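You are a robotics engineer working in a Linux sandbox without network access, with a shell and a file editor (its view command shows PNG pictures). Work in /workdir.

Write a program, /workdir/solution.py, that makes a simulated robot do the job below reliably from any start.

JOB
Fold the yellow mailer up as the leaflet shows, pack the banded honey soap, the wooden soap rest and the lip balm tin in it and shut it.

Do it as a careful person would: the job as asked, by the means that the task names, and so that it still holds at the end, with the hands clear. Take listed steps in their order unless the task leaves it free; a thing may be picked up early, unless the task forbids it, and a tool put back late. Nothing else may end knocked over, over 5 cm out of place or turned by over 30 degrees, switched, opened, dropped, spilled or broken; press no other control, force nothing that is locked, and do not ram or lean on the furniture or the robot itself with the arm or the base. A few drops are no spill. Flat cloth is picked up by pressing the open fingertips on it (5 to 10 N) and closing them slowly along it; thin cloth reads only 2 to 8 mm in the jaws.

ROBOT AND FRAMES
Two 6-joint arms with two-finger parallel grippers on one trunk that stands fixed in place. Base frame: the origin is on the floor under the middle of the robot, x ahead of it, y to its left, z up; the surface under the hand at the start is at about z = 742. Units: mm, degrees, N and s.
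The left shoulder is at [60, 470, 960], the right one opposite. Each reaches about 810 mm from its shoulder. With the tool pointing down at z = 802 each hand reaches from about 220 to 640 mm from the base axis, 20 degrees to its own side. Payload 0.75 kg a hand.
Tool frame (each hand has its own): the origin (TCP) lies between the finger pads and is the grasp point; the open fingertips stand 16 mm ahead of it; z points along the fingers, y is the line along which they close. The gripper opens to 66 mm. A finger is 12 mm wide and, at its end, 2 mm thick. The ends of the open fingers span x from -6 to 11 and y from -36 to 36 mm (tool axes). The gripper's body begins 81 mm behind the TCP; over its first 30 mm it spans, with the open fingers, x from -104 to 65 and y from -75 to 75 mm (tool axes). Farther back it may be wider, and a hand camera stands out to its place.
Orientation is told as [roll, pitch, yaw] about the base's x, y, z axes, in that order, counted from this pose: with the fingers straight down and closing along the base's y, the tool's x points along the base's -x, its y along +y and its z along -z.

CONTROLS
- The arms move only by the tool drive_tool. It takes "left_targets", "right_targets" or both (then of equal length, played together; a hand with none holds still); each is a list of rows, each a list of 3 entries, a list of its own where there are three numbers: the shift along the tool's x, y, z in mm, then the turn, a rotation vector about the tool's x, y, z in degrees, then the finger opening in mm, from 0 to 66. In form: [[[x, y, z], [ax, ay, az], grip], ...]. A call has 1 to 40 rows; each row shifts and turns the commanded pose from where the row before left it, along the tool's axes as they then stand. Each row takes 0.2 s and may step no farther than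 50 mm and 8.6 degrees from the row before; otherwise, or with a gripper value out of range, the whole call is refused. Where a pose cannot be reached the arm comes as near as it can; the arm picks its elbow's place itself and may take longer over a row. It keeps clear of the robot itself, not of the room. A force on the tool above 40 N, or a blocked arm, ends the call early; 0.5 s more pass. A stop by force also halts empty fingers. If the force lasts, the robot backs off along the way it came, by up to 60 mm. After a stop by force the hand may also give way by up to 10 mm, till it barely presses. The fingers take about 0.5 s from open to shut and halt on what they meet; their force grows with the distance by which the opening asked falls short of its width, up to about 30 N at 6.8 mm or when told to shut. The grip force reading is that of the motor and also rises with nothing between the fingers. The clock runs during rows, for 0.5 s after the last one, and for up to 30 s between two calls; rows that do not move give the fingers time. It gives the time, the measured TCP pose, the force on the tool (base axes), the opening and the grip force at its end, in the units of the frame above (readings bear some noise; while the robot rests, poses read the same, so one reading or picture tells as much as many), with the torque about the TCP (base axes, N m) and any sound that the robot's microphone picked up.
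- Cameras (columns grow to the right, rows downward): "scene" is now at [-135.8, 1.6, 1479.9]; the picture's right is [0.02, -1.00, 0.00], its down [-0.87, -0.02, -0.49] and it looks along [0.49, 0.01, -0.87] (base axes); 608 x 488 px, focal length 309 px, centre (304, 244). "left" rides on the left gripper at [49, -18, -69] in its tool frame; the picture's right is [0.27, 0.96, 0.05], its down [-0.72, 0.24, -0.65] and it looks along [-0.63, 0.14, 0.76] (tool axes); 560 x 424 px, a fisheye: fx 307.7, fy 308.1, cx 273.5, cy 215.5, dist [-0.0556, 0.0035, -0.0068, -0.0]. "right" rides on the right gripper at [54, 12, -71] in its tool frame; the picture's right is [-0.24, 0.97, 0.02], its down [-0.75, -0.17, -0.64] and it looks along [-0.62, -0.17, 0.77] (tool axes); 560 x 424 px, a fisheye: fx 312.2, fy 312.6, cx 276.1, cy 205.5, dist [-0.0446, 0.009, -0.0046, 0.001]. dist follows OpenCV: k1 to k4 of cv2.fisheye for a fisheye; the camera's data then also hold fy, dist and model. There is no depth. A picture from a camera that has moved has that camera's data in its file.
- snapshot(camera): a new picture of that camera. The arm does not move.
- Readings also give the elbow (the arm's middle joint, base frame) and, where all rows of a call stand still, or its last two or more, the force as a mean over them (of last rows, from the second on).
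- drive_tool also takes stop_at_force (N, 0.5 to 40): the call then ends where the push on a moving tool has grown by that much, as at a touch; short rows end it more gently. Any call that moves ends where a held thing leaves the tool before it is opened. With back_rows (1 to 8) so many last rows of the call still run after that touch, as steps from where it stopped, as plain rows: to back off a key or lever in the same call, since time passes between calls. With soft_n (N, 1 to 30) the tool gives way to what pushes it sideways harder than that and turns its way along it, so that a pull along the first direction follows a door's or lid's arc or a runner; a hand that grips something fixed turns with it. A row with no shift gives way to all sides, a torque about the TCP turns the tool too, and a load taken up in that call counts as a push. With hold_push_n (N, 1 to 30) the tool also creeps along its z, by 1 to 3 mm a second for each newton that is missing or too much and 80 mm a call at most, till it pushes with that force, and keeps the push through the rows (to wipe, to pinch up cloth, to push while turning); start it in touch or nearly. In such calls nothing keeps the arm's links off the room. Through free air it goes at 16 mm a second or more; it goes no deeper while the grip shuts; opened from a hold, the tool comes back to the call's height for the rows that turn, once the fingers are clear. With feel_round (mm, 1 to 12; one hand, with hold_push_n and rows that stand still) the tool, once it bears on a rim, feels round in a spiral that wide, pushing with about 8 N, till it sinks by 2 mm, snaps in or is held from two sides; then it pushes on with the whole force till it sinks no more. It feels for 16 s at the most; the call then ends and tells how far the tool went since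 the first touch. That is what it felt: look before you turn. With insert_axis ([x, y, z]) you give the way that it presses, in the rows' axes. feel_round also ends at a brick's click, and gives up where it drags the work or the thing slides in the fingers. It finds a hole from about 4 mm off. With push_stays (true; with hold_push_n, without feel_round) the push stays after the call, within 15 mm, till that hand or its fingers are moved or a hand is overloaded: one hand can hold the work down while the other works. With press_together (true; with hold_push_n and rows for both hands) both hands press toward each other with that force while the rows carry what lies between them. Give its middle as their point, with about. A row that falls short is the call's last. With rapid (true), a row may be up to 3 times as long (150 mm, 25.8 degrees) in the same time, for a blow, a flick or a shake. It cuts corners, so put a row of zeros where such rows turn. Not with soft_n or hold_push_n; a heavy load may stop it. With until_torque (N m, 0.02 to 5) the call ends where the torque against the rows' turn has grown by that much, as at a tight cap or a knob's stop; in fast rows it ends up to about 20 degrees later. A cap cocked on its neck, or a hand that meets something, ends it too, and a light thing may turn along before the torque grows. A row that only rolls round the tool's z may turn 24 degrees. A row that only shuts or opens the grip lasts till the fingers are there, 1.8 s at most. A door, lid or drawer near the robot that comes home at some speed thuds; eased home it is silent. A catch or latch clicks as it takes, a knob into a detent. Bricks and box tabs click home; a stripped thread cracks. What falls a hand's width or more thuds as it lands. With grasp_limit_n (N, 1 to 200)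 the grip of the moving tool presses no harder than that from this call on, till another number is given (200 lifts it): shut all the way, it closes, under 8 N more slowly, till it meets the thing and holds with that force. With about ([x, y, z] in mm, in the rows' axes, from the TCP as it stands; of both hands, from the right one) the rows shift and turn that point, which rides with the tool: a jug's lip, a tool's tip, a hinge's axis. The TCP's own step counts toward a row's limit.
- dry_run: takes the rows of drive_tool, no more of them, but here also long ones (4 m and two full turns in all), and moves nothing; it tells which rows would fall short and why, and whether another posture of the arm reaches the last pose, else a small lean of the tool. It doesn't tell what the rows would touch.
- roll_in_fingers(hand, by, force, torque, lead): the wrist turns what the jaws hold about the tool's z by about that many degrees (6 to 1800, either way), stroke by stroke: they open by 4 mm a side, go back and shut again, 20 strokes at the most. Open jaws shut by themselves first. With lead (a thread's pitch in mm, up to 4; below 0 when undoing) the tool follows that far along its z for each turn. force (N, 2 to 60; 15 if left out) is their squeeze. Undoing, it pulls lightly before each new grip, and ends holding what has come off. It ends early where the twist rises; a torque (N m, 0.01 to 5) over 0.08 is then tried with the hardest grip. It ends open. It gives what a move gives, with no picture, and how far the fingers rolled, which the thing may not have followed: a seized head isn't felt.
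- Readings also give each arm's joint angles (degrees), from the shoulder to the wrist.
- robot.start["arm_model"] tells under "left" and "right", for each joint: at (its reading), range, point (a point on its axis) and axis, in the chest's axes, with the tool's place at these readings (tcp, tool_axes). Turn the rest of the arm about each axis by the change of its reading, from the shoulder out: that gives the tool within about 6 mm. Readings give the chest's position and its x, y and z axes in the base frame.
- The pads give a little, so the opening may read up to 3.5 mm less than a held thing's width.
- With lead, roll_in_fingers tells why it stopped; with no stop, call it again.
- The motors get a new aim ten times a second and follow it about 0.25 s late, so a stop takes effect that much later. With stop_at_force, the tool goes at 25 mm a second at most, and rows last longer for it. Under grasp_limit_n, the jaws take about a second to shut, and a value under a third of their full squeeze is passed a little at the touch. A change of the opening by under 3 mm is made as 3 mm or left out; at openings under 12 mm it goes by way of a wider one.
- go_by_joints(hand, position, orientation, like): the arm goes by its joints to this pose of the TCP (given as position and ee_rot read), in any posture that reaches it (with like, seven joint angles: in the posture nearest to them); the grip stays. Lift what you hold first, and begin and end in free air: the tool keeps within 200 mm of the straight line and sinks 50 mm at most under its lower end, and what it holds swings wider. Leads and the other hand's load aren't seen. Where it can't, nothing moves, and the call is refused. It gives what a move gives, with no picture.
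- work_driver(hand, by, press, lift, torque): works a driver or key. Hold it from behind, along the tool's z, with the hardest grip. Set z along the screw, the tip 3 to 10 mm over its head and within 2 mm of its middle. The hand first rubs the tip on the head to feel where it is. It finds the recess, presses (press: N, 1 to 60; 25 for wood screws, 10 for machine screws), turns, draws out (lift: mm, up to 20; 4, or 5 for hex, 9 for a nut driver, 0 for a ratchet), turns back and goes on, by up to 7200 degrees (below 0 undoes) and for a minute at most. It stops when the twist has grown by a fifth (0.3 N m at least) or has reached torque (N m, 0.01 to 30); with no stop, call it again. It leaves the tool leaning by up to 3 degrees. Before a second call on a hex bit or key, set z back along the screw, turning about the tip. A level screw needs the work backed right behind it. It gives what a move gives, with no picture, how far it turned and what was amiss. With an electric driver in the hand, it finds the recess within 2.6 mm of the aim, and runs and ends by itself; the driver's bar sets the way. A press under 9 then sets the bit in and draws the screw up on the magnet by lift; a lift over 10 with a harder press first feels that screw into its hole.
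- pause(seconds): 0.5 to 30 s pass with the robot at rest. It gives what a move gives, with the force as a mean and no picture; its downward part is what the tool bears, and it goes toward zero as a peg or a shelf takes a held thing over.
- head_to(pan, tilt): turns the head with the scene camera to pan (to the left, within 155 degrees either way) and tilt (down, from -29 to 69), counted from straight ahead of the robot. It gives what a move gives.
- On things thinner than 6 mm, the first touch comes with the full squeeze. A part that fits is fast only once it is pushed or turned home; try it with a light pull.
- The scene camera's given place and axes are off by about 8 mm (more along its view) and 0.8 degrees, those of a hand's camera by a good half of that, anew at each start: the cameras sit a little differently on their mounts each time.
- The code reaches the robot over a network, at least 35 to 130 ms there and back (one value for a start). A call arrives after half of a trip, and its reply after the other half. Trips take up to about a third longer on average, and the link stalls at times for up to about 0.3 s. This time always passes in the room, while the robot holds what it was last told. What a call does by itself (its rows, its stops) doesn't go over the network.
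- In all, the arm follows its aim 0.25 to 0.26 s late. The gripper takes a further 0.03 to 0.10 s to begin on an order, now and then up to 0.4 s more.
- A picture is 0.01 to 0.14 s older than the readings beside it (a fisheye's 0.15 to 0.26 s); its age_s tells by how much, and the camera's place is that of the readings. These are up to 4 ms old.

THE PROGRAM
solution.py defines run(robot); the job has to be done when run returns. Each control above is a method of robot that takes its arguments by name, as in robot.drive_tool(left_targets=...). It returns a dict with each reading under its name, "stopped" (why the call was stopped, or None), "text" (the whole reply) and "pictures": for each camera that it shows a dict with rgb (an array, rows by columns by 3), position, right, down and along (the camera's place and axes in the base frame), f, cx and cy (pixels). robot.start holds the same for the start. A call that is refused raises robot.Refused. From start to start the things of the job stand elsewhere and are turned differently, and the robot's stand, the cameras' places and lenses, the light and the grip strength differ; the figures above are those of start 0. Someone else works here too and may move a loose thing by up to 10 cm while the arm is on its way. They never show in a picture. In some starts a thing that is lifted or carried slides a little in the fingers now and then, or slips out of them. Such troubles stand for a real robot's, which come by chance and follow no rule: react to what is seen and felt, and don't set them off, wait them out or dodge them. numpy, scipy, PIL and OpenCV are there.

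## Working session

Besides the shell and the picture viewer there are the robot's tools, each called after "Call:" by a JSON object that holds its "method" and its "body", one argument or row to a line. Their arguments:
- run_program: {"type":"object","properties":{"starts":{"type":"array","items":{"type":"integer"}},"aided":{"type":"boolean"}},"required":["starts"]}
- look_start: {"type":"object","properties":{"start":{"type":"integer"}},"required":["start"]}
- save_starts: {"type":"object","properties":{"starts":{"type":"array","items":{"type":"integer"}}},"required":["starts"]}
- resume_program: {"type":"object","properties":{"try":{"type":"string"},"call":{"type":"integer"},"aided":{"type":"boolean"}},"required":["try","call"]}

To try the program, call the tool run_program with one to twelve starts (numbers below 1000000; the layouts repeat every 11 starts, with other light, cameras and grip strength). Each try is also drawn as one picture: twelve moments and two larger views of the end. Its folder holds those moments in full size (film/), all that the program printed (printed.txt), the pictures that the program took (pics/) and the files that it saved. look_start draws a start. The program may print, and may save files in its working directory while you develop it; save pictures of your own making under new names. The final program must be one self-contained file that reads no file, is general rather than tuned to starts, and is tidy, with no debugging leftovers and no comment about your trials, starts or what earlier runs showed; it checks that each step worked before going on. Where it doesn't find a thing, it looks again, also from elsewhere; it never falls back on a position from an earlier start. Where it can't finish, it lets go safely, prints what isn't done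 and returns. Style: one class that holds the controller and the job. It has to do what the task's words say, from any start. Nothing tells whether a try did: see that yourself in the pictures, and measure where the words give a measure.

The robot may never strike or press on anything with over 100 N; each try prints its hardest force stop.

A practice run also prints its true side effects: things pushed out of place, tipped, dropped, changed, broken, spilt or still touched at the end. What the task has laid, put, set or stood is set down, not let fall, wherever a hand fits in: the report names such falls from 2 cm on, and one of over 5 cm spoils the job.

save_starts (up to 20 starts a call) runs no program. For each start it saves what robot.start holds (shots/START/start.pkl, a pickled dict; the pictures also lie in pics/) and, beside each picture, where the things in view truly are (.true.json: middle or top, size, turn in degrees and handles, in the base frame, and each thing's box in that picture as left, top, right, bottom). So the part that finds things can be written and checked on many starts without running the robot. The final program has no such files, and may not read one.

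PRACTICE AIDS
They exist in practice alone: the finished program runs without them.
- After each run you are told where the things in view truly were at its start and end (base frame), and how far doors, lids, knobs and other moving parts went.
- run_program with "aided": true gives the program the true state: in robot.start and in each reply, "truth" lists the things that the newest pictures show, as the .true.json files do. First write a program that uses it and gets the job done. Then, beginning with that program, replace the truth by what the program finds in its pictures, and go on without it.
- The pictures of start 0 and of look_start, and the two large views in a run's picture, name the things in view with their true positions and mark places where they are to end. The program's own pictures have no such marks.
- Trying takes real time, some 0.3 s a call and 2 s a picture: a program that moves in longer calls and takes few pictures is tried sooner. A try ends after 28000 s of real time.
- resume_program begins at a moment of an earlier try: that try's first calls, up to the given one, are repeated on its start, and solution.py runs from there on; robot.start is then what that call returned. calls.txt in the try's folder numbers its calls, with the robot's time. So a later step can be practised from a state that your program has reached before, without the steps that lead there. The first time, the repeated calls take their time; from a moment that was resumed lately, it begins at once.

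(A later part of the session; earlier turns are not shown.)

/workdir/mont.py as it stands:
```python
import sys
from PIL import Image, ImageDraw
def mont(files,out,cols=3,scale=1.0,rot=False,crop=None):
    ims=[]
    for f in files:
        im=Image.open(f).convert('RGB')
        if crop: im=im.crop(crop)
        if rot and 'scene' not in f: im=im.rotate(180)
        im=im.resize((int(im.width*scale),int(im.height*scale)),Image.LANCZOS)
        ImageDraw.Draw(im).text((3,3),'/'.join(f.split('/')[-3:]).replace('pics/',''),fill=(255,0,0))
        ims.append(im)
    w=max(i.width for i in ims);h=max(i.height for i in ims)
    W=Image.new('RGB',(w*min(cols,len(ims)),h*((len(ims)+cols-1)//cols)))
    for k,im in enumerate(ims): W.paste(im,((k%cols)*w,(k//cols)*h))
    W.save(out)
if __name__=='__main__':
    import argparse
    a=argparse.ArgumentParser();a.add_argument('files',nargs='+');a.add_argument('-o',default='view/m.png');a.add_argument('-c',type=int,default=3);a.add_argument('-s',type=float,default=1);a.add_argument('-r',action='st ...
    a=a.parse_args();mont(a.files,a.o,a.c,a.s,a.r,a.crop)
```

```bash
cd /workdir && cat src/g_ears.py src/h_sides.py && ls runs/096_start162/pics | grep png | tr '\n' ' '
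```

```text
    # ------------------------------------------------------------------ ears

    def round_ear(self, sense, height, radius, angle):
        """A point on a circle about the crease of a front (sense -1) or back ear (1), this far up its wall."""
        wall = self.folds["back wall" if sense > 0 else "front wall"]
        along, inward = np.array([sense * cos(wall), 0, sin(wall)]), np.array([-sense * sin(wall), 0, cos(wall)])
        corner = np.array([sense * self.size[1] / 2, self.size[0] / 2 - 3 + radius * cos(angle), CARD / 2])
        return corner + height * along + radius * sin(angle) * inward

    def on_front_wall(self, hand, angle, out=0.0, **more):
        """A station with the jaws round the front wall when it stands at this angle."""
        radius = self.size[2] - 26 + out
        point = (-self.size[1] / 2 - radius * cos(angle), self.size[0] / 2 - 50, radius * sin(angle) + CARD / 2)
        return self.at(hand, point, (0, 12, 90, max(angle, 70) - 90), **more)

    def hold_front_wall(self, hand, angle):
        """Takes the mailer by its front wall, brings it to its place and holds it down, with that wall at this angle."""
        now = self.folds["front wall"]
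        self.move(hand, self.on_front_wall(hand, now, 80, grip=44), self.on_front_wall(hand, now, step=15), free=True)
        self.move(hand, dict(grip=0, wait=2), self.on_front_wall(hand, angle), step=4)
        self.expect_card(hand)
        self.folds["front wall"] = angle
        if np.linalg.norm(self.origin[:2] - self.home) > 12 or abs(self.yaw) > 4:
            self.origin, self.yaw = np.r_[self.home, self.origin[2]], 0.0
        self.move(hand, self.on_front_wall(hand, angle), dict(push=-6 * UP, wait=1), step=5)

    def unhand(self, *hands):
        """Opens the jaws round a wall and lifts them off it."""
        self.move_both({h: [dict(push=0 * UP), dict(grip=40, wait=2), dict(tip=self.aimed(h)[0] + 75 * UP, step=15)] for h in hands})

    def fold_front_ear(self, hand):
        """One finger walks the ear round to the inside of the wall, then the jaws pinch it flat."""
        wall = self.round_ear(-1, 25, 28, 180)
        start = self.round_ear(-1, 25, 33, min(self.folds[hand + " front ear"], 45)) - (32, 0, 0)

        def finger(point, **more):
            grip = np.clip(point[0] - wall[0] + 28, 15, 66)
            return self.at(hand, point, (0, 8, 90), -grip / 2, grip=grip, **more)
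        self.move(hand, finger(start + 70 * UP), finger(start, step=15), free=True)
        self.move(hand, *[finger(self.round_ear(-1, 25, 33, t)) for t in range(-10, 151, 20)], step=8)
        self.move(hand, self.at(hand, wall + (3, 0, 0), (0, 8, 90), grip=20), dict(grip=0, wait=3), step=5)
        self.move(hand, finger(wall + (12, 0, 0)), *[finger(self.round_ear(-1, 30, 33, t)) for t in (130, 100, 70, 50)],
                  finger(self.round_ear(-1, 30, 33, 50) + 70 * UP, step=20), step=12)

    def fold_back_ear(self, hand):
        """The shut fingers walk the ear round and press it on the foot of the wall."""
        def finger(t, force=0.0, **more):
            height, *attitude = (np.interp(t, (30, 90, 140), values)
                                 for values in ((16, 14, 12), (-8, 9, 13), (52, 34, 8), (-90, -135, -165)))
            return self.at(hand, self.round_ear(1, height, 36, t), attitude, grip=0, push=(force, 0, 0), **more)
        start = self.round_ear(1, 20, 40, 0) + (22, 0, 0)
        self.move(hand, *[self.at(hand, start + off, (-12, 52, -90), grip=0) for off in ((0, 45, 70), (0, 30, 12))], free=True)
        self.move(hand, self.at(hand, start, (-12, 52, -90)), *[finger(t) for t in range(10, 91, 20)], step=8)
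        self.move(hand, *[finger(t) for t in range(110, 151, 20)], finger(164, 2.5, wait=2), step=8)
        self.move(hand, *[finger(t) for t in (140, 110, 80, 60)],
                  self.at(hand, self.round_ear(1, 14, 60, 45) + 70 * UP, (0, 35, -90)), step=12)

    # ------------------------------------------------------------------ side walls

    def raise_side(self, hand):
        """Raises an outer side wall. The other hand tips the mailer up by its front wall to let the fingers under the edge."""
        c = self.cut(self.size)
        b, radius, holder = c["b"], c["h"] + c["top"] + c["inner"], OTHER[hand]

        def finger(v, z, force=0.0):
            u, inward, spin = (np.interp(z, (0, 100), ends) for ends in ((-15, -10), (36, 24), (0, 30)))
            return self.at(hand, (u, v, z), (0, inward, spin), grip=0, push=(0, -force, 0))
        self.hold_front_wall(holder, 80)
        self.locate(hand)
        self.move(hand, finger(b + radius + 12, 100), finger(b + radius + 12, 20), free=True)
        self.move_both({holder: [dict(tip=self.aimed(holder)[0] + 28 * UP)], hand: [finger(b + radius + 10, 4)]}, step=6)
        self.move(hand, finger(b + radius - 6, 4, 1.5), step=4)
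        self.move_both({holder: [self.on_front_wall(holder, 88, step=4), dict(push=-7 * UP)],
                        hand: [finger(b + radius - 8, 12, 1.5)]}, step=2)
        self.move(hand, *[finger(b + radius * cos(t) - 3, radius * sin(t) - 18, max(2 - t / 30, 0)) for t in (20, 30, 45, 60, 75)],
                  finger(b - 8, radius - 30), step=8)
        self.move(holder, self.on_front_wall(holder, 88, push=-5 * UP, wait=2), step=3)
        self.move(hand, finger(b + 40, radius - 30), finger(b + 110, radius - 35), finger(b + 130, radius + 20), step=12)
        self.unhand(holder)

    def astride(self, hand, grip, height, **more):
        """A station with the outer finger on the outside of the upright side wall."""
        return self.at(hand, (-6, self.size[0] / 2 + 2, height), (10, grip / 12 - 1, -180), -grip / 2, grip=grip, **more)

    def roll_side(self, hand):
        """Rolls the inner half of a raised side wall over the ears. Ends with the double wall in the jaws."""
        c = self.cut(self.size)
        b, h, radius = c["b"], c["h"], c["inner"] - 14

        def outside(v, z, **more):
            return self.at(hand, (-6, b + v, z), (10, 5, -180), 33, grip=66, **more)

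        def finger(outer, inner):
            return outside(h * cos(outer) + radius * cos(inner) + 3 * sin(inner),
                           h * sin(outer) + radius * sin(inner) + 3 - 2 * cos(inner))
        slopes, spans = np.cumsum([self.folds[hand + part] for part in SIDE_CREASES]), np.array([h, c["top"], c["inner"]])
        end, height = max(zip(np.cumsum(spans * cos(slopes)), np.cumsum(spans * sin(slopes))))
        under = max(0.8 * height - 4, 8)
        self.move(hand, outside(end + 22, 125), outside(end + 22, under, step=15), free=True)
        if self.miss(hand)[2] > 5:
            raise Hindered("the fingers came down on the side wall")
        self.move(hand, outside(0.8 * end, under + 4), finger(45, 70), finger(62, 100), finger(72, 130), finger(80, 160), step=8)
        self.move(hand, finger(85, 180), finger(87, 197), step=5)
        if self.miss(hand)[2] > 7:
            self.move(hand, finger(85, 170), finger(70, 120), step=6)
            raise Hindered("the inner wall caught on the way down")
        self.move(hand, self.astride(hand, 44, h - 28), self.astride(hand, 36, 13), step=4)

    def lock_side(self, hand):
        """Squeezes the double wall shut at its foot, then eases the grip and strokes down till the tabs click into their slots."""
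        wanted = self.clicks + 2
        self.move(hand, *[self.astride(hand, grip, 14, wait=2) for grip in (24, 16, 10)], step=4)
        for force in (15, 15, 19, 23, 26):
            self.move(hand, self.astride(hand, 10, 14 + 0.4 * force, step=4), dict(grip=6.5, wait=4), dict(push=-force * UP, wait=5),
                      dict(grip=9.7, wait=6))
            if self.clicks >= wanted:
                break
        self.move(hand, self.astride(hand, 10, 16, step=4))

    def press_wall_top(self, hand):
        """Presses the inner edge of a side wall's top, so that the tabs go right home."""
        def top(above, **more):
            return self.at(hand, (-12, self.size[0] / 2 - 7, self.size[2] + CARD + above), (14, -5, -100), **more)
        self.move(hand, top(40), top(12, grip=0, step=10, wait=2), free=True)
        self.move(hand, top(0, step=4), dict(push=-10 * UP, wait=5))
        self.let_go(hand, rise=40)

    def draw_back_wall(self, hand):
        """Takes a back ear and turns it down onto the base, which sets the back wall upright."""
        a = self.size[1] / 2

        def on(t, **more):
            point = (a - 30 * sin(t) + 28 * cos(t), self.size[0] / 2 - 3, 30 * cos(t) + 28 * sin(t) + CARD / 2)
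            return self.at(hand, point, (t - 66, 0, -180), **more)
        now = self.folds["back wall"]
        above = on(now, grip=44)
        self.move(hand, dict(above, tip=above["tip"] + 70 * UP), on(now, step=15), free=True)
        self.move(hand, dict(grip=0, wait=2), on(90, push=-5 * UP, wait=1), step=3)
000_left.png 000_right.png 000_scene.png 005_scene.png 026_scene.png 028_left.png 031_left.png 033_left.png 036_left.png 038_left.png 041_left.png 044_left.png 048_right.png 051_right.png 054_right.png 057_right.png 059_right.png 062_right.png 065_right.png 067_scene.png 069_scene.png 071_scene.png 072_scene.png 078_right.png 095_scene.png 097_scene.png 099_scene.png 100_scene.png 104_right.png 122_scene.png 124_scene.png 126_scene.png 127_left.png 128_right.png 140_scene.png 141_left.png 142_right.png 146_scene.png 148_left.png 150_left.png 153_left.png 155_left.png 157_left.png 160_left.png 162_left.png 165_right.png 168_right.png 170_right.png 172_right.png 175_right.png 177_right.png 179_right.png 181_scene.png 183_scene.png 184_left.png 185_right.png 188_scene.png 189_left.png 211_scene.png 212_left.png 213_right.png 216_scene.png 217_left.png 228_scene.png 229_left.png 230_right.png 234_scene.png 235_right.png 243_scene.png 244_left.png 245_right.png 249_scene.png 250_right.png 258_scene.png 259_left.png 260_right.png 264_scene.png 265_left.png 272_scene.png 273_left.png 274_right.png 278_scene.png 279_left.png 287_scene.png 288_left.png 289_right.png 294_scene.png 295_right.png 306_scene.png 307_left.png 308_right.png 312_scene.png 313_left.png 323_scene.png 324_left.png 325_right.png 328_scene.png 329_left.png 344_scene.png 345_left.png 346_right.png 348_scene.png 349_left.png 350_right.png 353_scene.png 354_left.png 355_right.png 358_scene.png 359_left.png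 360_right.png 363_scene.png 364_left.png 365_right.png 377_scene.png 378_left.png 379_right.png 382_scene.png 383_left.png 384_right.png 387_scene.png 388_left.png 389_right.png 392_scene.png 393_left.png 394_right.png 406_scene.png 407_left.png 408_right.png 411_scene.png 412_left.png 413_right.png 416_scene.png 417_left.png 418_right.png 421_scene.png 422_left.png 423_right.png 435_scene.png 436_left.png 437_right.png 440_scene.png 441_left.png 442_right.png 445_scene.png 446_left.png 447_right.png 450_scene.png 451_left.png 452_right.png 464_scene.png 465_left.png 466_right.png 469_scene.png 470_left.png 471_right.png 474_scene.png 475_left.png 476_right.png 479_scene.png 480_left.png 481_right.png 493_scene.png 494_left.png 495_right.png 496_scene.png 497_left.png 498_right.png 501_scene.png 502_left.png 503_right.png 506_scene.png 507_left.png 508_right.png 511_scene.png 512_left.png 513_right.png 
```

```bash
cd /workdir && cat src/k_job.py && wc -l runs/096_start162/calls.txt && sed -n 1,5p runs/096_start162/calls.txt
```

```text
    # ------------------------------------------------------------------ the job

    def step(self, what, act, done, check_first=False):
        """Does a step, again if need be, till it is seen to be done."""
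        if check_first and self.persist(what, done):
            return
        for _ in range(TRIES):
            try:
                act()
                self.aside(*HANDS)
            except Hindered as trouble:
                self.recover(what, trouble)
            if self.persist(what, done):
                return
            print(f"Not right yet after {what}.")
        raise Unfinished(what + " did not work")

    def persist(self, what, act):
        """Gives what act gives, beginning again where it is hindered."""
        for _ in range(TRIES):
            try:
                return act()
            except Hindered as trouble:
                self.recover(what, trouble)
        raise Unfinished(what + " did not work")

    def recover(self, what, trouble):
        print(f"While {what}: {trouble}.")
        self.let_go_safely()

    def let_go_safely(self):
        for hand in filter(self.holding, HANDS):
            with suppress(Hindered):
                self.move(hand, dict(tip=np.r_[self.tip(hand)[0][:2], self.origin[2] + 3]), step=4, stop_at_force=12)
            self.move(hand, dict(grip=66, wait=3))
        self.back_off()
        self.aside(*HANDS)

    def fold(self, act, crease, least, expected):
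        """Folds a crease till it rests at the least angle or more. expected tells how the creases it moves should come to rest."""
        def done():
            self.folds.update(expected)
            self.locate(*HANDS, worked=tuple(expected))
            if self.folds[crease] >= next(enough, least - 6) and self.agreed > 0.5:
                return True
            if not self.packed:
                self.make_room()
                self.aside(*HANDS)
            return False
        enough = iter((least, least - 2, least - 4))
        self.step("folding the " + crease, act, done)

    def feel_table(self):
        self.overview()
        self.touch_blank()
        self.let_go(*HANDS)

    def draw_into_place(self):
        def done():
            self.aside(*HANDS)
            self.locate(*HANDS)
            return max(*np.abs(self.origin[:2] - self.home), 2.8 * abs(self.yaw)) < next(near_enough, 14)
        near_enough = iter((8, 7, 8, 11))
        self.step("drawing the blank into place", self.drag_blank, done, check_first=True)

    def lay_out(self):
        """Measures the blank and draws it to where both arms can work on it."""
        self.persist("feeling for the table", self.feel_table)
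        self.persist("measuring the blank", self.survey)
        self.home = np.array([272 + self.size[1] / 2 + self.size[2], 0.0])
        self.make_room()
        self.draw_into_place()
        self.persist("measuring the blank", self.survey)
        self.draw_into_place()
        self.home[0] = 380

    def back_wall(self):
        self.fold(self.raise_back, "back wall", 40, {"back wall": 58, "front wall": 58})
        self.loose = {"front wall", "back wall"}

    def front_wall(self):
        ears = [hand + " front ear" for hand in HANDS]
        self.fold(self.raise_front, "front wall", 83.5, {"front wall": 85, **dict.fromkeys(ears, -30)})
        self.folds.update(dict.fromkeys(ears, min(self.folds[ear] for ear in ears)))

    def back_ear(self, hand):
        def act():
            self.hold(OTHER[hand], self.size[1] / 2 - 27, 42, (0, 12, 90), 14, via=(-25, 0, 100))
            self.locate(hand)
            self.fold_back_ear(hand)
            self.let_go(OTHER[hand])
        self.fold(act, hand + " back ear", 75, {hand + " back ear": 92})
        self.folds[hand + " back ear"] = 92

    def front_ear(self, hand):
        def act():
            self.hold_front_wall(OTHER[hand], 75)
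            self.locate(hand)
            self.fold_front_ear(hand)
            self.unhand(OTHER[hand])
        self.fold(act, hand + " front ear", 75, {hand + " front ear": 92})
        self.folds[hand + " front ear"] = 92

    def outer_wall(self, hand):
        self.fold(partial(self.raise_side, hand), hand + " outer wall", 30, {hand + " outer wall": 45, "front wall": 88})
        self.loose |= {hand + " outer wall", hand + " wall top"}

    def inner_wall(self, hand):
        holder, creases = OTHER[hand], [hand + part for part in SIDE_CREASES]

        def act():
            if holder + " outer wall" not in self.loose:
                self.hold_front_wall(holder, 88)
            else:
                if not 85 <= self.folds["front wall"] <= 91:
                    self.hold_front_wall(holder, 90 if self.folds["front wall"] < 85 else 86)
                    self.unhand(holder)
                    self.aside(holder)
                    self.locate(*HANDS, worked=["front wall"])
                self.draw_back_wall(holder)
                self.folds["back wall"] = 90
            self.locate(hand)
            self.roll_side(hand)
            self.lock_side(hand)
            self.unhand(*HANDS)
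            self.aside(*HANDS)
            if stands():
                self.press_wall_top(hand)

        def stands():
            self.loose -= set(creases)
            self.folds.update(dict.fromkeys(creases, 90))
            self.locate(*HANDS, worked=creases[:1])
            return self.folds[creases[0]] > 82

        def done():
            if stands() and self.clicks >= clicks + 2:
                self.folds[creases[0]] = 90
                return True
            self.loose |= set(creases[:2])
            self.folds.update(dict.fromkeys(creases[1:], 0))
            self.locate(*HANDS, worked=creases[1:])
            return False
        clicks = self.clicks
        self.step(f"locking the {hand} side wall", act, done)

    def contents(self, name):
        self.loose = {"lid"}
        self.folds.update({"front wall": 90, "back wall": 90})
        before = self.persist("looking into the mailer", self.interior)[1]
        self.step("packing the " + name, partial(self.pack, name), partial(self.lies_inside, name, before))

    def wing(self, hand):
        def act():
            self.hold_lid(OTHER[hand])
            self.locate(hand)
            self.fold_wing(hand)
            self.unhand(OTHER[hand])
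        self.fold(act, hand + " lid wing", 90, {hand + " lid wing": 98})

    def tuck_flap(self):
        def act():
            self.hold_side("right")
            self.locate("left")
            self.bend_tuck("left")
            self.let_go("right", rise=30, out=50)
        self.fold(act, "tuck flap", 30, {"tuck flap": 52})

    def lid(self):
        def act():
            if self.folds["lid"] < 70:
                self.hold_side("right")
                self.locate("left")
                self.tuck_in("left")
            else:
                above = self.on_lid("left", 70, 0)
                self.move("left", dict(above, tip=above["tip"] + 50 * UP), free=True)
            self.press_lid("left")

        def done():
            self.move_both({hand: [self.lookout(hand, 45), dict(wait=10)] for hand in HANDS}, step=20, free=True)
            self.folds.update({"lid": 90, "tuck flap": 90})
            self.locate(*HANDS, worked=["lid"])
            shut = self.folds["lid"] > 78 and self.agreed > 0.5 and not any(map(self.gapes, HANDS))
            self.aside(*HANDS)
            if not shut:
                self.locate(*HANDS, worked=["tuck flap", "lid", "tuck flap"])
            return shut
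        self.step("shutting the lid", act, done)

    def stages(self):
        """The job in the leaflet's order."""
        yield "lay the blank out", self.lay_out
        yield "raise the back wall", self.back_wall
        yield "raise the front wall", self.front_wall
        for hand in HANDS[::-1]:
            yield f"fold in the {hand} back ear", partial(self.back_ear, hand)
            yield f"fold in the {hand} front ear", partial(self.front_ear, hand)
        for hand in HANDS[::-1]:
            yield f"raise the {hand} side", partial(self.outer_wall, hand)
        for hand in HANDS:
            yield f"lock the {hand} side", partial(self.inner_wall, hand)
        for name in THINGS:
            yield f"pack the {name}", partial(self.contents, name)
        for hand in HANDS:
            yield f"fold the {hand} wing", partial(self.wing, hand)
        yield "fold the tuck flap", self.tuck_flap
        yield "shut the lid", self.lid

    def run(self):
        stages = list(self.stages())
        try:
            while stages:
                stages[0][1]()
                del stages[0]
        except (Unfinished, self.robot.Refused) as trouble:
            with suppress(Unfinished, self.robot.Refused):
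                self.let_go_safely()
            print(f"Stopped: {trouble}. Not done: {', '.join(what for what, _ in stages)}.")


def run(robot):
    MailerJob(robot).run()
496 runs/096_start162/calls.txt
1 4.0 s drive_tool
2 5.2 s head_to
3 6.2 s pause
4 6.3 s snapshot
5 11.3 s drive_tool
```

```bash
cd /workdir && cat src/c_move.py && P=runs/096_start162/pics && python3 mont.py $P/306_scene.png $P/307_left.png $P/308_right.png $P/323_scene.png $P/324_left.png $P/325_right.png $P/328_scene.png $P/329_left.png $P/344_scene.png -c 3 -s 0.9 -o view/m2.png; sed -n 305,335p runs/096_start162/calls.txt
```

```text
    def lowest(self, hand, q):
        """True height of the lowest corner of the shut fingertips at these motor angles."""
        position, axes = self.forward(hand, q + self.zero[hand])
        return (position + axes @ TIP)[2] - np.abs(axes[2, :2]) @ [5.0, 1.5]

    def jacobian(self, hand, q):
        """Motion of the fingertips in mm per radian of each joint."""
        def tips(angles):
            position, axes = self.forward(hand, angles)
            return position + axes @ TIP
        return np.degrees([(tips(q + step) - tips(q)) / 0.01 for step in 0.01 * np.eye(6)]).T

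    def joints_for(self, hand, tip, axes, near=None):
        """Motor angles that truly bring the fingertips to this pose."""
        near = np.array([0, 0, 0, 0, 60.0, 0]) if near is None else near
        return self.inverse(hand, tip - axes @ TIP, axes, near) - self.zero[hand]

    def aimed(self, hand):
        position, axes = self.forward(hand, self.aim[hand] + self.zero[hand])
        return position + axes @ TIP, axes

    def stretch(self, hand, tip, axes):
        """Distance from the shoulder to the wrist at this pose."""
        return np.linalg.norm(tip - axes @ TIP - axes[:, 2] * HAND - SHOULDER * [1, SIDE[hand], 1])

    # ------------------------------------------------------------------ motion

    def send(self, plans, **options):
        """Plays motor angles and openings, row by row."""
        plans = {hand: self.short_rows(hand, plan) for hand, plan in plans.items()}
        first, count = 0, max(len(plan) for plan in plans.values())
        while first < count:
            targets = {}
            for hand, plan in plans.items():
                position, axes = self.forward(hand, self.command[hand])
                rows = []
                for k in range(first, min(first + 40, count)):
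                    self.command[hand], self.grip[hand] = plan[min(k, len(plan) - 1)]
                    to, to_axes = self.forward(hand, self.command[hand])
                    rows.append([(axes.T @ (to - position)).tolist(), to_rotvec(axes.T @ to_axes).tolist(), float(self.grip[hand])])
                    position, axes = to, to_axes
                targets[hand + "_targets"] = rows
            self.reading = self.robot.drive_tool(**targets, **options)
            self.clicks += self.reading["text"].count("click")
            first += 40
            if self.reading["stopped"] or "out of reach" in self.reading["text"]:
                idle = {hand: [(self.command[hand], self.grip[hand])] for hand in HANDS if hand not in plans}
                self.command = {hand: self.read_joints(hand) for hand in HANDS}
                harmless = re.search(r"row (\d+).*held thing left", self.reading["text"])
                if not harmless:
                    self.aim, self.push = dict(self.command), {hand: np.zeros(3) for hand in HANDS}
                    raise Hindered("a hand was stopped on its way")
                if idle:
                    self.send(idle)
                first += int(harmless.group(1)) - 41
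                return self.send({hand: plan[min(first, len(plan) - 1):] for hand, plan in plans.items()}, **options)

    def short_rows(self, hand, plan):
        """The plan, with rows put in where one would step too far."""
        rows, last = [], self.command[hand]
        for q, grip in plan:
            (position, axes), (to, to_axes) = self.forward(hand, last), self.forward(hand, q)
            parts = int(max(np.linalg.norm(to - position) / 44, np.linalg.norm(to_rotvec(axes.T @ to_axes)) / 7)) + 1
            rows += [(last + (q - last) * (k + 1) / parts, grip) for k in range(parts)]
            last = q
        return rows

    def within_reach(self, hand, tip, axes):
        """These tool axes, with the wrist leant toward the arm as far as the arm's length calls for."""
        away = unit(tip - SHOULDER * [1, SIDE[hand], 1] - 250 * UP)
        while axes[:, 2] @ away < 0.99 and (self.stretch(hand, tip, axes) > 588 or self.joints_for(hand, tip, axes)[1] > 66):
            axes = from_rotvec(0.4 * unit(np.cross(axes[:, 2], away))) @ axes
        return axes

    def motor_aim(self, hand):
        """What to ask of the motors so that the soft joints come to the aim and push as wanted."""
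        q = self.aim[hand] + self.sag[hand] + JOINT_SLACK * self.drag[hand]
        if self.push[hand].any():
            q = q + self.jacobian(hand, self.aim[hand]).T @ self.push[hand] / 1000 / JOINT_SPRING
        return np.clip(q, JOINT_LOW, JOINT_HIGH)

    def plan(self, hand, stations, step):
        """Rows through the stations: dicts with any of tip, axes, grip, push, step and wait."""
        rows, grip = [], self.grip[hand]
        for station in stations:
            start, (tip, axes), push = self.aim[hand], self.aimed(hand), self.push[hand]
            to = station.get("tip", tip)
            to_axes = self.within_reach(hand, to, station.get("axes", axes))
            to_push = np.asarray(station.get("push", np.zeros(3) if "tip" in station else push), float)
            grip = station.get("grip", grip)
            swing = to_rotvec(axes.T @ to_axes)
            end = self.joints_for(hand, to, to_axes, start * [1, 1, 1, 0, 0, 0.5] + [0, 0, 0, 0, 60, 0])
            wide = np.linalg.norm(swing) > 40 or np.abs(end - start)[3:].max() > 60
            turning = np.abs(end - start)[3:].sum() * 0.7 + np.abs(end - start)[:3].max() * 0.5 if wide else 0
            turning = max(turning, np.linalg.norm(swing))
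            count = int(max(1, np.ceil(np.linalg.norm(to - tip) / station.get("step", step)), np.ceil(turning / 6)))
            for share in np.arange(1, count + 1) / count:
                if wide:
                    near = start + share * (end - start)
                    now = self.forward(hand, near + self.zero[hand])[1]
                else:
                    near, now = self.aim[hand], axes @ from_rotvec(share * swing)
                point = tip + share * (to - tip)
                q = self.joints_for(hand, point, self.within_reach(hand, point, now), near)
                self.drag[hand] = np.clip(self.drag[hand] + (q - self.aim[hand]) / 0.12, -1, 1)
                self.aim[hand], self.push[hand] = q, push + share * (to_push - push)
                rows.append((self.motor_aim(hand), grip))
            rows += [rows[-1]] * station.get("wait", 0)
        return rows

    def move_both(self, stations, step=30.0, free=False, **options):
        """Takes each hand through its stations. After a move in free air the joints' sag is learnt."""
        self.send({hand: self.plan(hand, path, step) for hand, path in stations.items()}, **options)
        if free:
            for hand in stations:
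                self.sag[hand] = self.sag[hand] + 0.6 * np.clip(self.aim[hand] - self.read_joints(hand), -0.8, 0.8)

    def move(self, hand, *stations, step=30.0, free=False, **options):
        self.move_both({hand: stations}, step, free, **options)

    def dwell(self, seconds):
        self.reading = self.robot.pause(seconds=seconds)

    def force(self, hand):
        return np.array(self.reading[hand + "_wrist_force"])

    def miss(self, hand):
        return self.tip(hand)[0] - self.aimed(hand)[0]

    def settle(self, hand, within=1.5):
        """Corrects the hand in free air until it is where it was sent."""
        for _ in range(3):
            if np.linalg.norm(self.miss(hand)) < within:
                break
            error = self.aim[hand] - self.read_joints(hand)
            self.drag[hand] = np.where(np.abs(error) > 0.07, np.sign(error), self.drag[hand] * 0.5)
            self.send({hand: [(self.motor_aim(hand), self.grip[hand])]})
            self.sag[hand] = self.sag[hand] + 0.6 * np.clip(self.aim[hand] - self.read_joints(hand), -0.8, 0.8)

    @staticmethod
    def attitude(hand, ahead, inward, spin, back=0.0):
        """Tool axes: turned by spin about the vertical, the tips swung ahead and inward, then all tilted back.

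        The angles are those of the left hand; the right hand gets their mirror image."""
        side = SIDE[hand]
        return turn(1, back) @ from_rotvec([-inward * side, -ahead, 0]) @ turn(2, spin * side) @ TOOL_DOWN

    def in_room(self, point):
        """From the mailer's frame (to its back, to its left, up; from the table under its middle) to the base frame."""
        return self.origin + np.asarray(point, float) @ turn(2, self.yaw).T

    def in_mailer(self, point):
        return (point - self.origin) @ turn(2, self.yaw)

    def at(self, hand, point, attitude, jaw=0.0, push=(0, 0, 0), **more):
        """A station in the mailer's frame, mirrored for the right hand.

        jaw picks the point between the fingertips that is meant, in mm along their line of closing."""
        mirror = np.array([1, SIDE[hand], 1])
        axes = turn(2, self.yaw) @ self.attitude(hand, *attitude)
        point = self.in_room(mirror * point)
        axes = self.within_reach(hand, point - axes[:, 1] * jaw * SIDE[hand], axes)
        tip = point - axes[:, 1] * jaw * SIDE[hand]
        return dict(tip=tip, axes=axes, push=turn(2, self.yaw) @ (mirror * push), **more)

    def parked(self, hand):
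        return dict(tip=np.array([290.0, 370.0 * SIDE[hand], 1030.0]), axes=self.attitude(hand, 0, 0, -45))

    def lookout(self, hand, height=165.0):
        """The hand's place at its own side, from which its camera sees the mailer."""
        tip = np.array([335.0, 265 * SIDE[hand] + 0.8 * self.origin[1], self.origin[2] + height])
        return dict(tip=tip, axes=self.attitude(hand, 5, 25, -75))

    def aside(self, *hands):
        """Lifts hands over the work and takes them to their lookouts."""
        paths = {h: [dict(tip=self.aimed(h)[0] + 30 * UP), self.lookout(h), dict(grip=66, wait=2)] for h in hands}
        self.move_both(paths, step=40, free=True)

    def park(self):
        self.move_both({h: [dict(tip=np.r_[self.aimed(h)[0][:2], 1030.0]), self.parked(h)] for h in HANDS}, step=40, free=True)

    def go_by_joints(self, hand, tip, axes):
        q = self.joints_for(hand, tip, axes)
        position, axes = self.forward(hand, q)
        m = axes @ TOOL_DOWN
        angles = np.degrees([np.arctan2(m[2, 1], m[2, 2]), -np.arcsin(m[2, 0]), np.arctan2(m[1, 0], m[0, 0])])
        like = np.insert(q * np.where([1, 0, 0, 1, 0, 1], -SIDE[hand], 1), 2, 0)
        self.reading = self.robot.go_by_joints(hand=hand, position=position.tolist(), orientation=angles.tolist(), like=like.tolist())
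        self.command[hand] = self.aim[hand] = self.read_joints(hand)

    def back_off(self):
        """After a move was cut short: lets go of the card and brings both hands to their lookouts in their usual posture."""
        for hand in HANDS:
            with suppress(Hindered):
                self.move(hand, dict(tip=self.tip(hand)[0], grip=max(self.grip[hand], 24), wait=2))
        for hand in sorted(HANDS, key=lambda h: -self.tip(h)[0][2]):
            lookout = self.lookout(hand)
            above = self.tip(hand)[0] + (8, 0, 100)
            for tip in (above, np.r_[lookout["tip"][:2], max(above[2], lookout["tip"][2] + 50)]):
                with suppress(Hindered):
                    self.move(hand, dict(tip=tip), step=12)
            with suppress(self.robot.Refused):
                self.go_by_joints(hand, lookout["tip"] + 50 * UP, lookout["axes"])

305 728.7 s drive_tool
306 734.1 s drive_tool
307 734.1 s snapshot
308 734.2 s snapshot
309 734.3 s snapshot
310 738.8 s drive_tool
311 738.9 s snapshot
312 739.0 s snapshot
313 739.0 s snapshot
314 742.2 s head_to
315 743.3 s pause
316 743.4 s snapshot
317 743.4 s snapshot
318 743.5 s snapshot
319 746.9 s head_to
320 748.0 s pause
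321 748.0 s snapshot
322 748.1 s snapshot
323 748.1 s snapshot
324 751.6 s head_to
325 752.7 s pause
326 752.7 s snapshot
327 752.8 s snapshot
328 752.9 s snapshot
329 756.0 s head_to
330 757.0 s pause
331 758.2 s drive_tool
332 759.3 s drive_tool
333 761.7 s drive_tool
334 762.5 s drive_tool
335 763.4 s go_by_joints
```

View /workdir/view/m2.png

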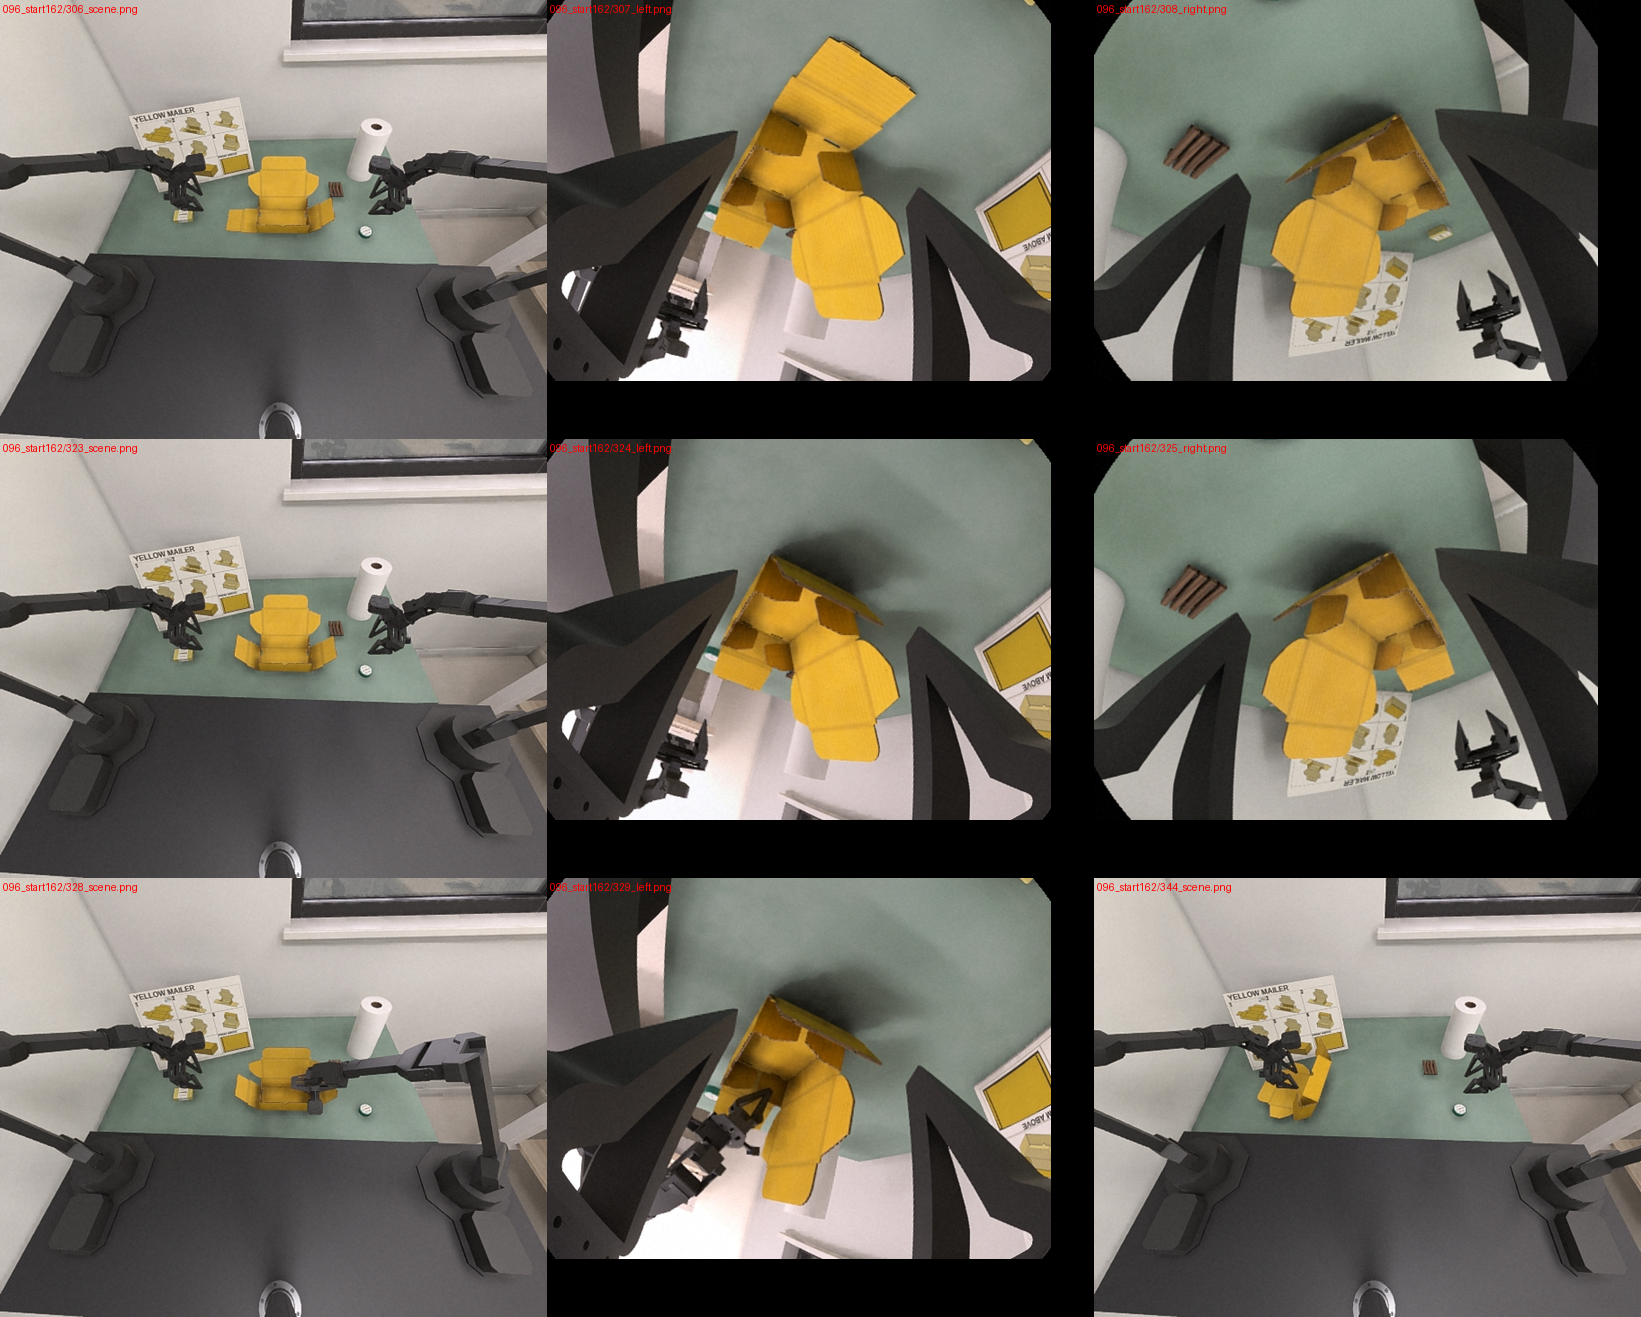

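```bash
cd /workdir && cat build.py && cat e9.py && sed -n 285,308p runs/096_start162/calls.txt && cat s q
```

```text
import sys,glob,pickle,base64,zlib
s=''.join(open(f).read() for f in sorted(glob.glob('src/*.py')))
if len(sys.argv)>1:
    st=None
    if len(sys.argv)>2:
        st=pickle.load(open(f'runs/{sys.argv[2]}/state.pkl','rb'))[sys.argv[3]];print('resume',sys.argv[2],'call',st['ncalls'])
    s+='\n\nimport pickle,base64,zlib\nSTATE=pickle.loads(zlib.decompress(base64.b64decode(%r)))\n'%base64.b64encode(zlib.compress(pickle.dumps(st)))
    s+=open('hull.py').read()+open('devbase.py').read()+open(sys.argv[1]).read()
open('solution.py','w').write(s)
compile(s,'solution.py','exec')

def experiment(J):
    if not STATE: print('>> -1');J.lay_out();J.mark('0')
    else: J.locate(*HANDS)
    for what,act in list(J.stages())[1:][J.nstep:STOP[0]]:
        print('>>',J.nstep,what);act();J.nstep+=1;J.mark(str(J.nstep))
        if 'pack' in what and J.robot.T: thing_tr(J)
    print('DONE',J.nstep,{k:round(v) for k,v in J.true_folds().items() if abs(v-90)>5})
285 665.9 s drive_tool
286 673.9 s drive_tool
287 673.9 s snapshot
288 674.0 s snapshot
289 674.0 s snapshot
290 680.4 s drive_tool
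291 683.2 s drive_tool
292 683.2 s snapshot
293 683.3 s snapshot
294 688.7 s drive_tool
295 693.3 s drive_tool
296 695.3 s drive_tool
297 698.0 s drive_tool
298 701.3 s drive_tool
299 706.1 s drive_tool
300 710.5 s drive_tool
301 714.9 s drive_tool
302 719.4 s drive_tool
303 723.8 s drive_tool
304 725.5 s drive_tool
305 728.7 s drive_tool
306 734.1 s drive_tool
307 734.1 s snapshot
308 734.2 s snapshot
#!/bin/bash
# ./s run fromstep tostep [width]
awk -v a=$2 -v b=${3:-$2} '/^>> /{k=$2} k!="" && k>=a && k<=b && !/== mark/' /workdir/runs/$1/printed.txt | sed 's/  */ /g; s/\[ /[/g; s/ y0 t0//; s/ t0//; s/ <>//g; s/-0\b/0/g' | cut -c1-${4:-170}
#!/bin/bash
for d in $(ls -d /workdir/runs/* | tail -${1:-1}); do echo "## ${d##*/}"; awk '/^>> /{k=$2} /EXC|HINDERED|WRIST|RETRY|VERR|DONE|SURVEY/ || (/!!/ && !/held thing|click/){print k": "$0}' $d/printed.txt | sed 's/  */ /g; s/\[ /[/g; s/-0\b/0/g' | cut -c1-${2:-170} | head -${3:-14}; done
```

```bash
cd /workdir && cat src/a_head.py src/e_locate.py
```

```text
"""Folds a roll-end mailer from its flat blank, packs three things in it and shuts it."""
import re
from contextlib import suppress
from functools import partial
from itertools import product
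from operator import itemgetter

import cv2
import numpy as np
from scipy.ndimage import map_coordinates
from scipy.optimize import least_squares
from scipy.spatial import cKDTree

HANDS = ("left", "right")
SIDE = {"left": 1.0, "right": -1.0}
OTHER = {"left": "right", "right": "left"}
TOOL_DOWN = np.diag([-1.0, 1.0, -1.0])
UP = np.array([0.0, 0.0, 1.0])

# The arm, in mm: shoulder, upper arm, forearm, wrist to TCP, and the fingertips in the tool frame.
SHOULDER = np.array([60.0, 470.0, 960.0])
UPPER_ARM = np.array([59.55, 0.0, 300.0])
FOREARM = 300.0
HAND = 199.7
TIP = np.array([2.5, 0.0, 16.0])
JOINT_LOW = np.array([-175.0, -104.0, 2.0, -175.0, -105.0, -175.0])
JOINT_HIGH = np.array([175.0, 71.0, 178.0, 175.0, 126.0, 175.0])

TRUNK_CLEAR = 272.0  # the least x on the table at which a gripper that is turned sideways clears the trunk
JOINT_SLACK = np.array([0.08, 0.78, 0.42, 0.3, 0.3, 0.25])  # degrees that friction holds each joint back
JOINT_SPRING = np.array([1.1, 4.0, 3.7, 1.3, 1.8, 0.2])  # N m per degree

# The usual length, width and height of the things to pack, and the mat's colour.
SOAP, REST, TIN = "banded honey soap", "wooden soap rest", "lip balm tin"
THINGS = {SOAP: (74.0, 52.0, 21.5), REST: (84.0, 55.0, 17.0), TIN: (47.5, 47.5, 18.0)}
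MAT = np.array([85.0, 112.0, 100.0])

TRIES = 6  # of each step
GAZES = ((3, 55), (25, 55), (-20, 55), (3, 40))  # the head's pan and tilt

CARD = 3.0
SIDE_CREASES = (" outer wall", " wall top", " inner wall")
CREASES = ("front wall", "back wall", "lid", "tuck flap") + tuple(
    f"{side} {part}" for side in HANDS
    for part in ("front ear", "back ear", "outer wall", "wall top", "inner wall", "lid wing"))


def cos(degrees):
    return np.cos(np.radians(degrees))


def sin(degrees):
    return np.sin(np.radians(degrees))


def turn(axis, degrees):
    """Rotation matrix about the x (0), y (1) or z (2) axis."""
    c, s = cos(degrees), sin(degrees)
    i, j = (axis + 1) % 3, (axis + 2) % 3
    m = np.eye(3)
    m[i, i], m[i, j], m[j, i], m[j, j] = c, -s, s, c
    return m


def from_rotvec(degrees):
    return cv2.Rodrigues(np.radians(np.asarray(degrees, float)))[0]


def to_rotvec(matrix):
    axis = np.array([matrix[2, 1] - matrix[1, 2], matrix[0, 2] - matrix[2, 0], matrix[1, 0] - matrix[0, 1]]) / 2
    sine, cosine = np.linalg.norm(axis), (np.trace(matrix) - 1) / 2
    if cosine < -0.99:
        return np.degrees(cv2.Rodrigues(np.ascontiguousarray(matrix))[0].ravel())
    return np.degrees(axis * (np.arctan2(sine, cosine) / sine if sine > 1e-12 else 1.0))


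def unit(v):
    v = np.asarray(v, float)
    return v / (np.linalg.norm(v, axis=-1, keepdims=True) + 1e-12)


def damped(errors, scale):
    """Errors for a fit, with those well over the scale counting for little."""
    return np.sign(errors) * scale * np.sqrt(np.log1p((errors / scale) ** 2))


class Unfinished(Exception):
    """A step of the job could not be done."""


class Hindered(Unfinished):
    """A move was cut short; the step may be tried again."""


class MailerJob:
    """The controller of the two arms and the job that they do."""

    def __init__(self, robot):
        self.robot = robot
        self.reading = robot.start
        self.zero = {h: np.zeros(6) for h in HANDS}
        self.mount = {c: np.zeros(6) for c in HANDS + ("scene",)}
        self.command = {h: self.read_joints(h) for h in HANDS}
        self.aim = {h: self.read_joints(h) for h in HANDS}
        self.sag = {h: np.array([0.0, -0.6, 0.2, 0.0, 0.0, 0.0]) for h in HANDS}
        self.drag = {h: np.zeros(6) for h in HANDS}
        self.push = {h: np.zeros(3) for h in HANDS}
        self.grip = {h: 66.0 for h in HANDS}
        self.origin = np.array([350.0, 0.0, 742.0])
        self.yaw = 0.0
        self.home = np.array([380.0, 0.0])
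        self.size = np.array([200.0, 108.0, 57.0])
        self.folds = dict.fromkeys(CREASES, 0.0)
        self.touches = []
        self.clicks = 0
        self.loose = set()
        self.agreed = 0.0
        self.model = self.make_model()
        self.gaze = GAZES[0]
        self.packed = {}
        self.in_vain = []

    # ------------------------------------------------------------------ the mailer as it is folded

    def edges(self, view, frames):
        """The panels' edges in a picture: which face bounds each, its pixel and outward normal, whether it shows and stands free."""
        pose = self.camera_pose(view)
        points, along, out, normal = self.outline(frames)
        rays, far = unit(points - pose[0]), np.linalg.norm(points - pose[0], axis=1)
        across = unit(np.cross(along, rays))
        across *= np.sign((across * out).sum(1) + 1e-9)[:, None]
        face = np.sign((across * normal).sum(1))[:, None] * CARD / 2
        pixels = self.project(view, points + face * normal, pose)
        outward = unit(self.project(view, points + face * normal + across, pose) - pixels)
        shows = (self.first_hit(frames, pose[0], rays) > far - 4) & (self.model["length"] > 0)
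        free = shows & np.isinf(self.first_hit(frames, pose[0], unit(points + 4 * across - pose[0])))
        return face, pixels, outward, shows, free

    def silhouette(self, view, points):
        """The pixels that the panels cover when their outline has these points."""
        canvas = np.zeros(view["card"].shape, np.uint8)
        pixels = np.round(8 * self.project(view, points, view.get("pose"))).astype(np.int32)
        for corners in np.split(pixels, np.flatnonzero(np.diff(self.model["panel"])) + 1):
            cv2.fillPoly(canvas, [corners], 1, shift=3)
        return canvas

    def cover(self, views, state):
        """How much card, less background, the mailer would cover in the pictures, in square mm."""
        points, total = self.outline(self.frames(state))[0], 0.0
        for view in views:
            covered = self.silhouette(view, points).view(bool)
            total += view["scale"] ** 2 * (np.count_nonzero(covered & view["card"]) - np.count_nonzero(covered & view["clear"]))
        return total

    def on_lines(self, views, state):
        """How well the edges within the outline lie on the dull lines of the cut card and on changes of shade, in mm of edge."""
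        frames, total = self.frames(state), 0.0
        points = self.outline(frames)[0]
        for view in views:
            _, _, outward, shows, _ = self.edges(view, frames)
            pixels, step = self.project(view, points[shows], view["pose"]), outward[shows] * (1 + 2 / view["scale"])
            inner, middle, outer = (self.sample(view["shade"], pixels + k * step) for k in (-1, 0, 1))
            contrast = (inner + outer) / 2 - middle + 0.3 * np.abs(inner - outer)
            within = self.sample(view["card"], pixels - 1.5 * step) * self.sample(view["card"], pixels + 1.5 * step)
            total += self.model["length"][shows] @ (within * (np.tanh(np.maximum(contrast, 0) / 0.3) - 0.2))
        return total

    def scan(self, views, state, name, angles, weight):
        """The state with this crease at the best of these angles. weight tells how much the covered area counts."""
        mask = np.arange(len(state)) == 3 + CREASES.index(name)
        return max((np.where(mask, angle, state) for angle in angles),
                   key=lambda s: self.on_lines(views, s) + (weight and weight * self.cover(views, s)))

    def match_edges(self, view, state, reach):
        """Seeks the step from card to background across the edges that stand free, up to reach pixels away."""
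        face, pixels, outward, _, free = self.edges(view, self.frames(state))
        found, pixels = self.seek_step(view, pixels, outward, reach, "clear")
        return face, free.sum(), (found & free, pixels, outward)

    def fit(self, views, state, loose):
        """Fits the mailer's place and its loose creases to the free edges. Also gives the share of them that agree."""
        index, first = [0, 1, 2] + [3 + CREASES.index(name) for name in loose], state
        state = state.copy()

        def misses(p):
            state[index] = p
            points, _, _, normal = self.outline(self.frames(state))
            return np.concatenate([self.rim_errors(view, match, points + face * normal, view["pose"])
                                   for view, (face, _, match) in zip(views, matches)])
        for reach in (10, 6, 4):
            matches = [self.match_edges(view, state, round(reach / view["scale"]) + 1) for view in views]
            best = least_squares(lambda p: np.r_[damped(misses(p), reach / 5), (p - first[index]) / 10], state[index], max_nfev=8)
            left = misses(best.x)
        return state, np.count_nonzero(np.abs(left) < 2) / max(sum(free for _, free, _ in matches), 1)

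    def search(self, views, state, loose):
        """Climbs to the state that covers the card best."""
        moves = np.eye(len(state))[[0, 1, 2] + [3 + CREASES.index(name) for name in loose if name in ("back wall", "lid")]]
        moves[2] /= 3
        best = self.cover(views, state)
        for size in (24, 12, 6, 3):
            for _ in range(12):
                before = best
                for move in np.vstack([moves, -moves]) * size:
                    score = self.cover(views, state + move)
                    if score > best + 30:
                        best, state = score, state + move
                if best == before:
                    break
        return state

    def interpret(self, views, worked):
        """Takes the mailer's place and folds from pictures. The creases that were worked on may stand at any angle."""
        for view in views:
            view["pose"] = self.camera_pose(view)
            view["scale"] = np.linalg.norm(view["pose"][0] - self.origin) / view["f"]
        held = set() if len(views) > 2 else {"front wall"}
        loose = [name for name in CREASES if name in self.loose - held or name in worked]
        state = self.search(views, self.state(), loose)
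        state = self.fit(views, state, [name for name in loose if name in CREASES[:3]])[0]
        for name in worked:
            angles = np.arange(-60 if "ear" in name else 0, 92 if "wall" in name or name == "lid" else 112, 5)
            stands_out = name in ("lid", "tuck flap") or "outer" in name
            state = self.scan(views, state, name, angles, 2 if stands_out else 0.1)
        state, agreed = self.fit(views, state, loose)
        if "front wall" in worked and state[3] > 82:
            state = self.scan(views, state, "front wall", np.arange(81, 97), 0)
        self.adopt(state)
        return agreed

    def locate(self, *hands, worked=()):
        """Looks where the mailer is and how it is folded, with the head's camera and those of these hands."""
        before = self.state()
        for gaze in GAZES[1:] + (self.gaze,):
            views = [self.look(camera) for camera in ("scene",) + hands]
            self.agreed = self.interpret(views, worked)
            if self.agreed < 0.4:
                places = [np.r_[x, y, yaw, before[3:]]
                          for x in range(260, 561, 50) for y in range(-250, 251, 50) for yaw in range(-60, 61, 20)]
                self.adopt(max(places, key=partial(self.cover, views)))
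                self.interpret(views, ())
            moved = np.linalg.norm(self.origin[:2] - before[:2]) > 15
            if self.agreed < 0.6 or moved:
                self.agreed = self.interpret(views, worked)
            if self.agreed > 0.3:
                if moved and len(hands) < 2:
                    raise Hindered("the mailer is not where the hand was to hold it")
                return views[0]
            self.adopt(before)
            self.turn_head(gaze)
        raise Hindered("the mailer was lost from sight")
```

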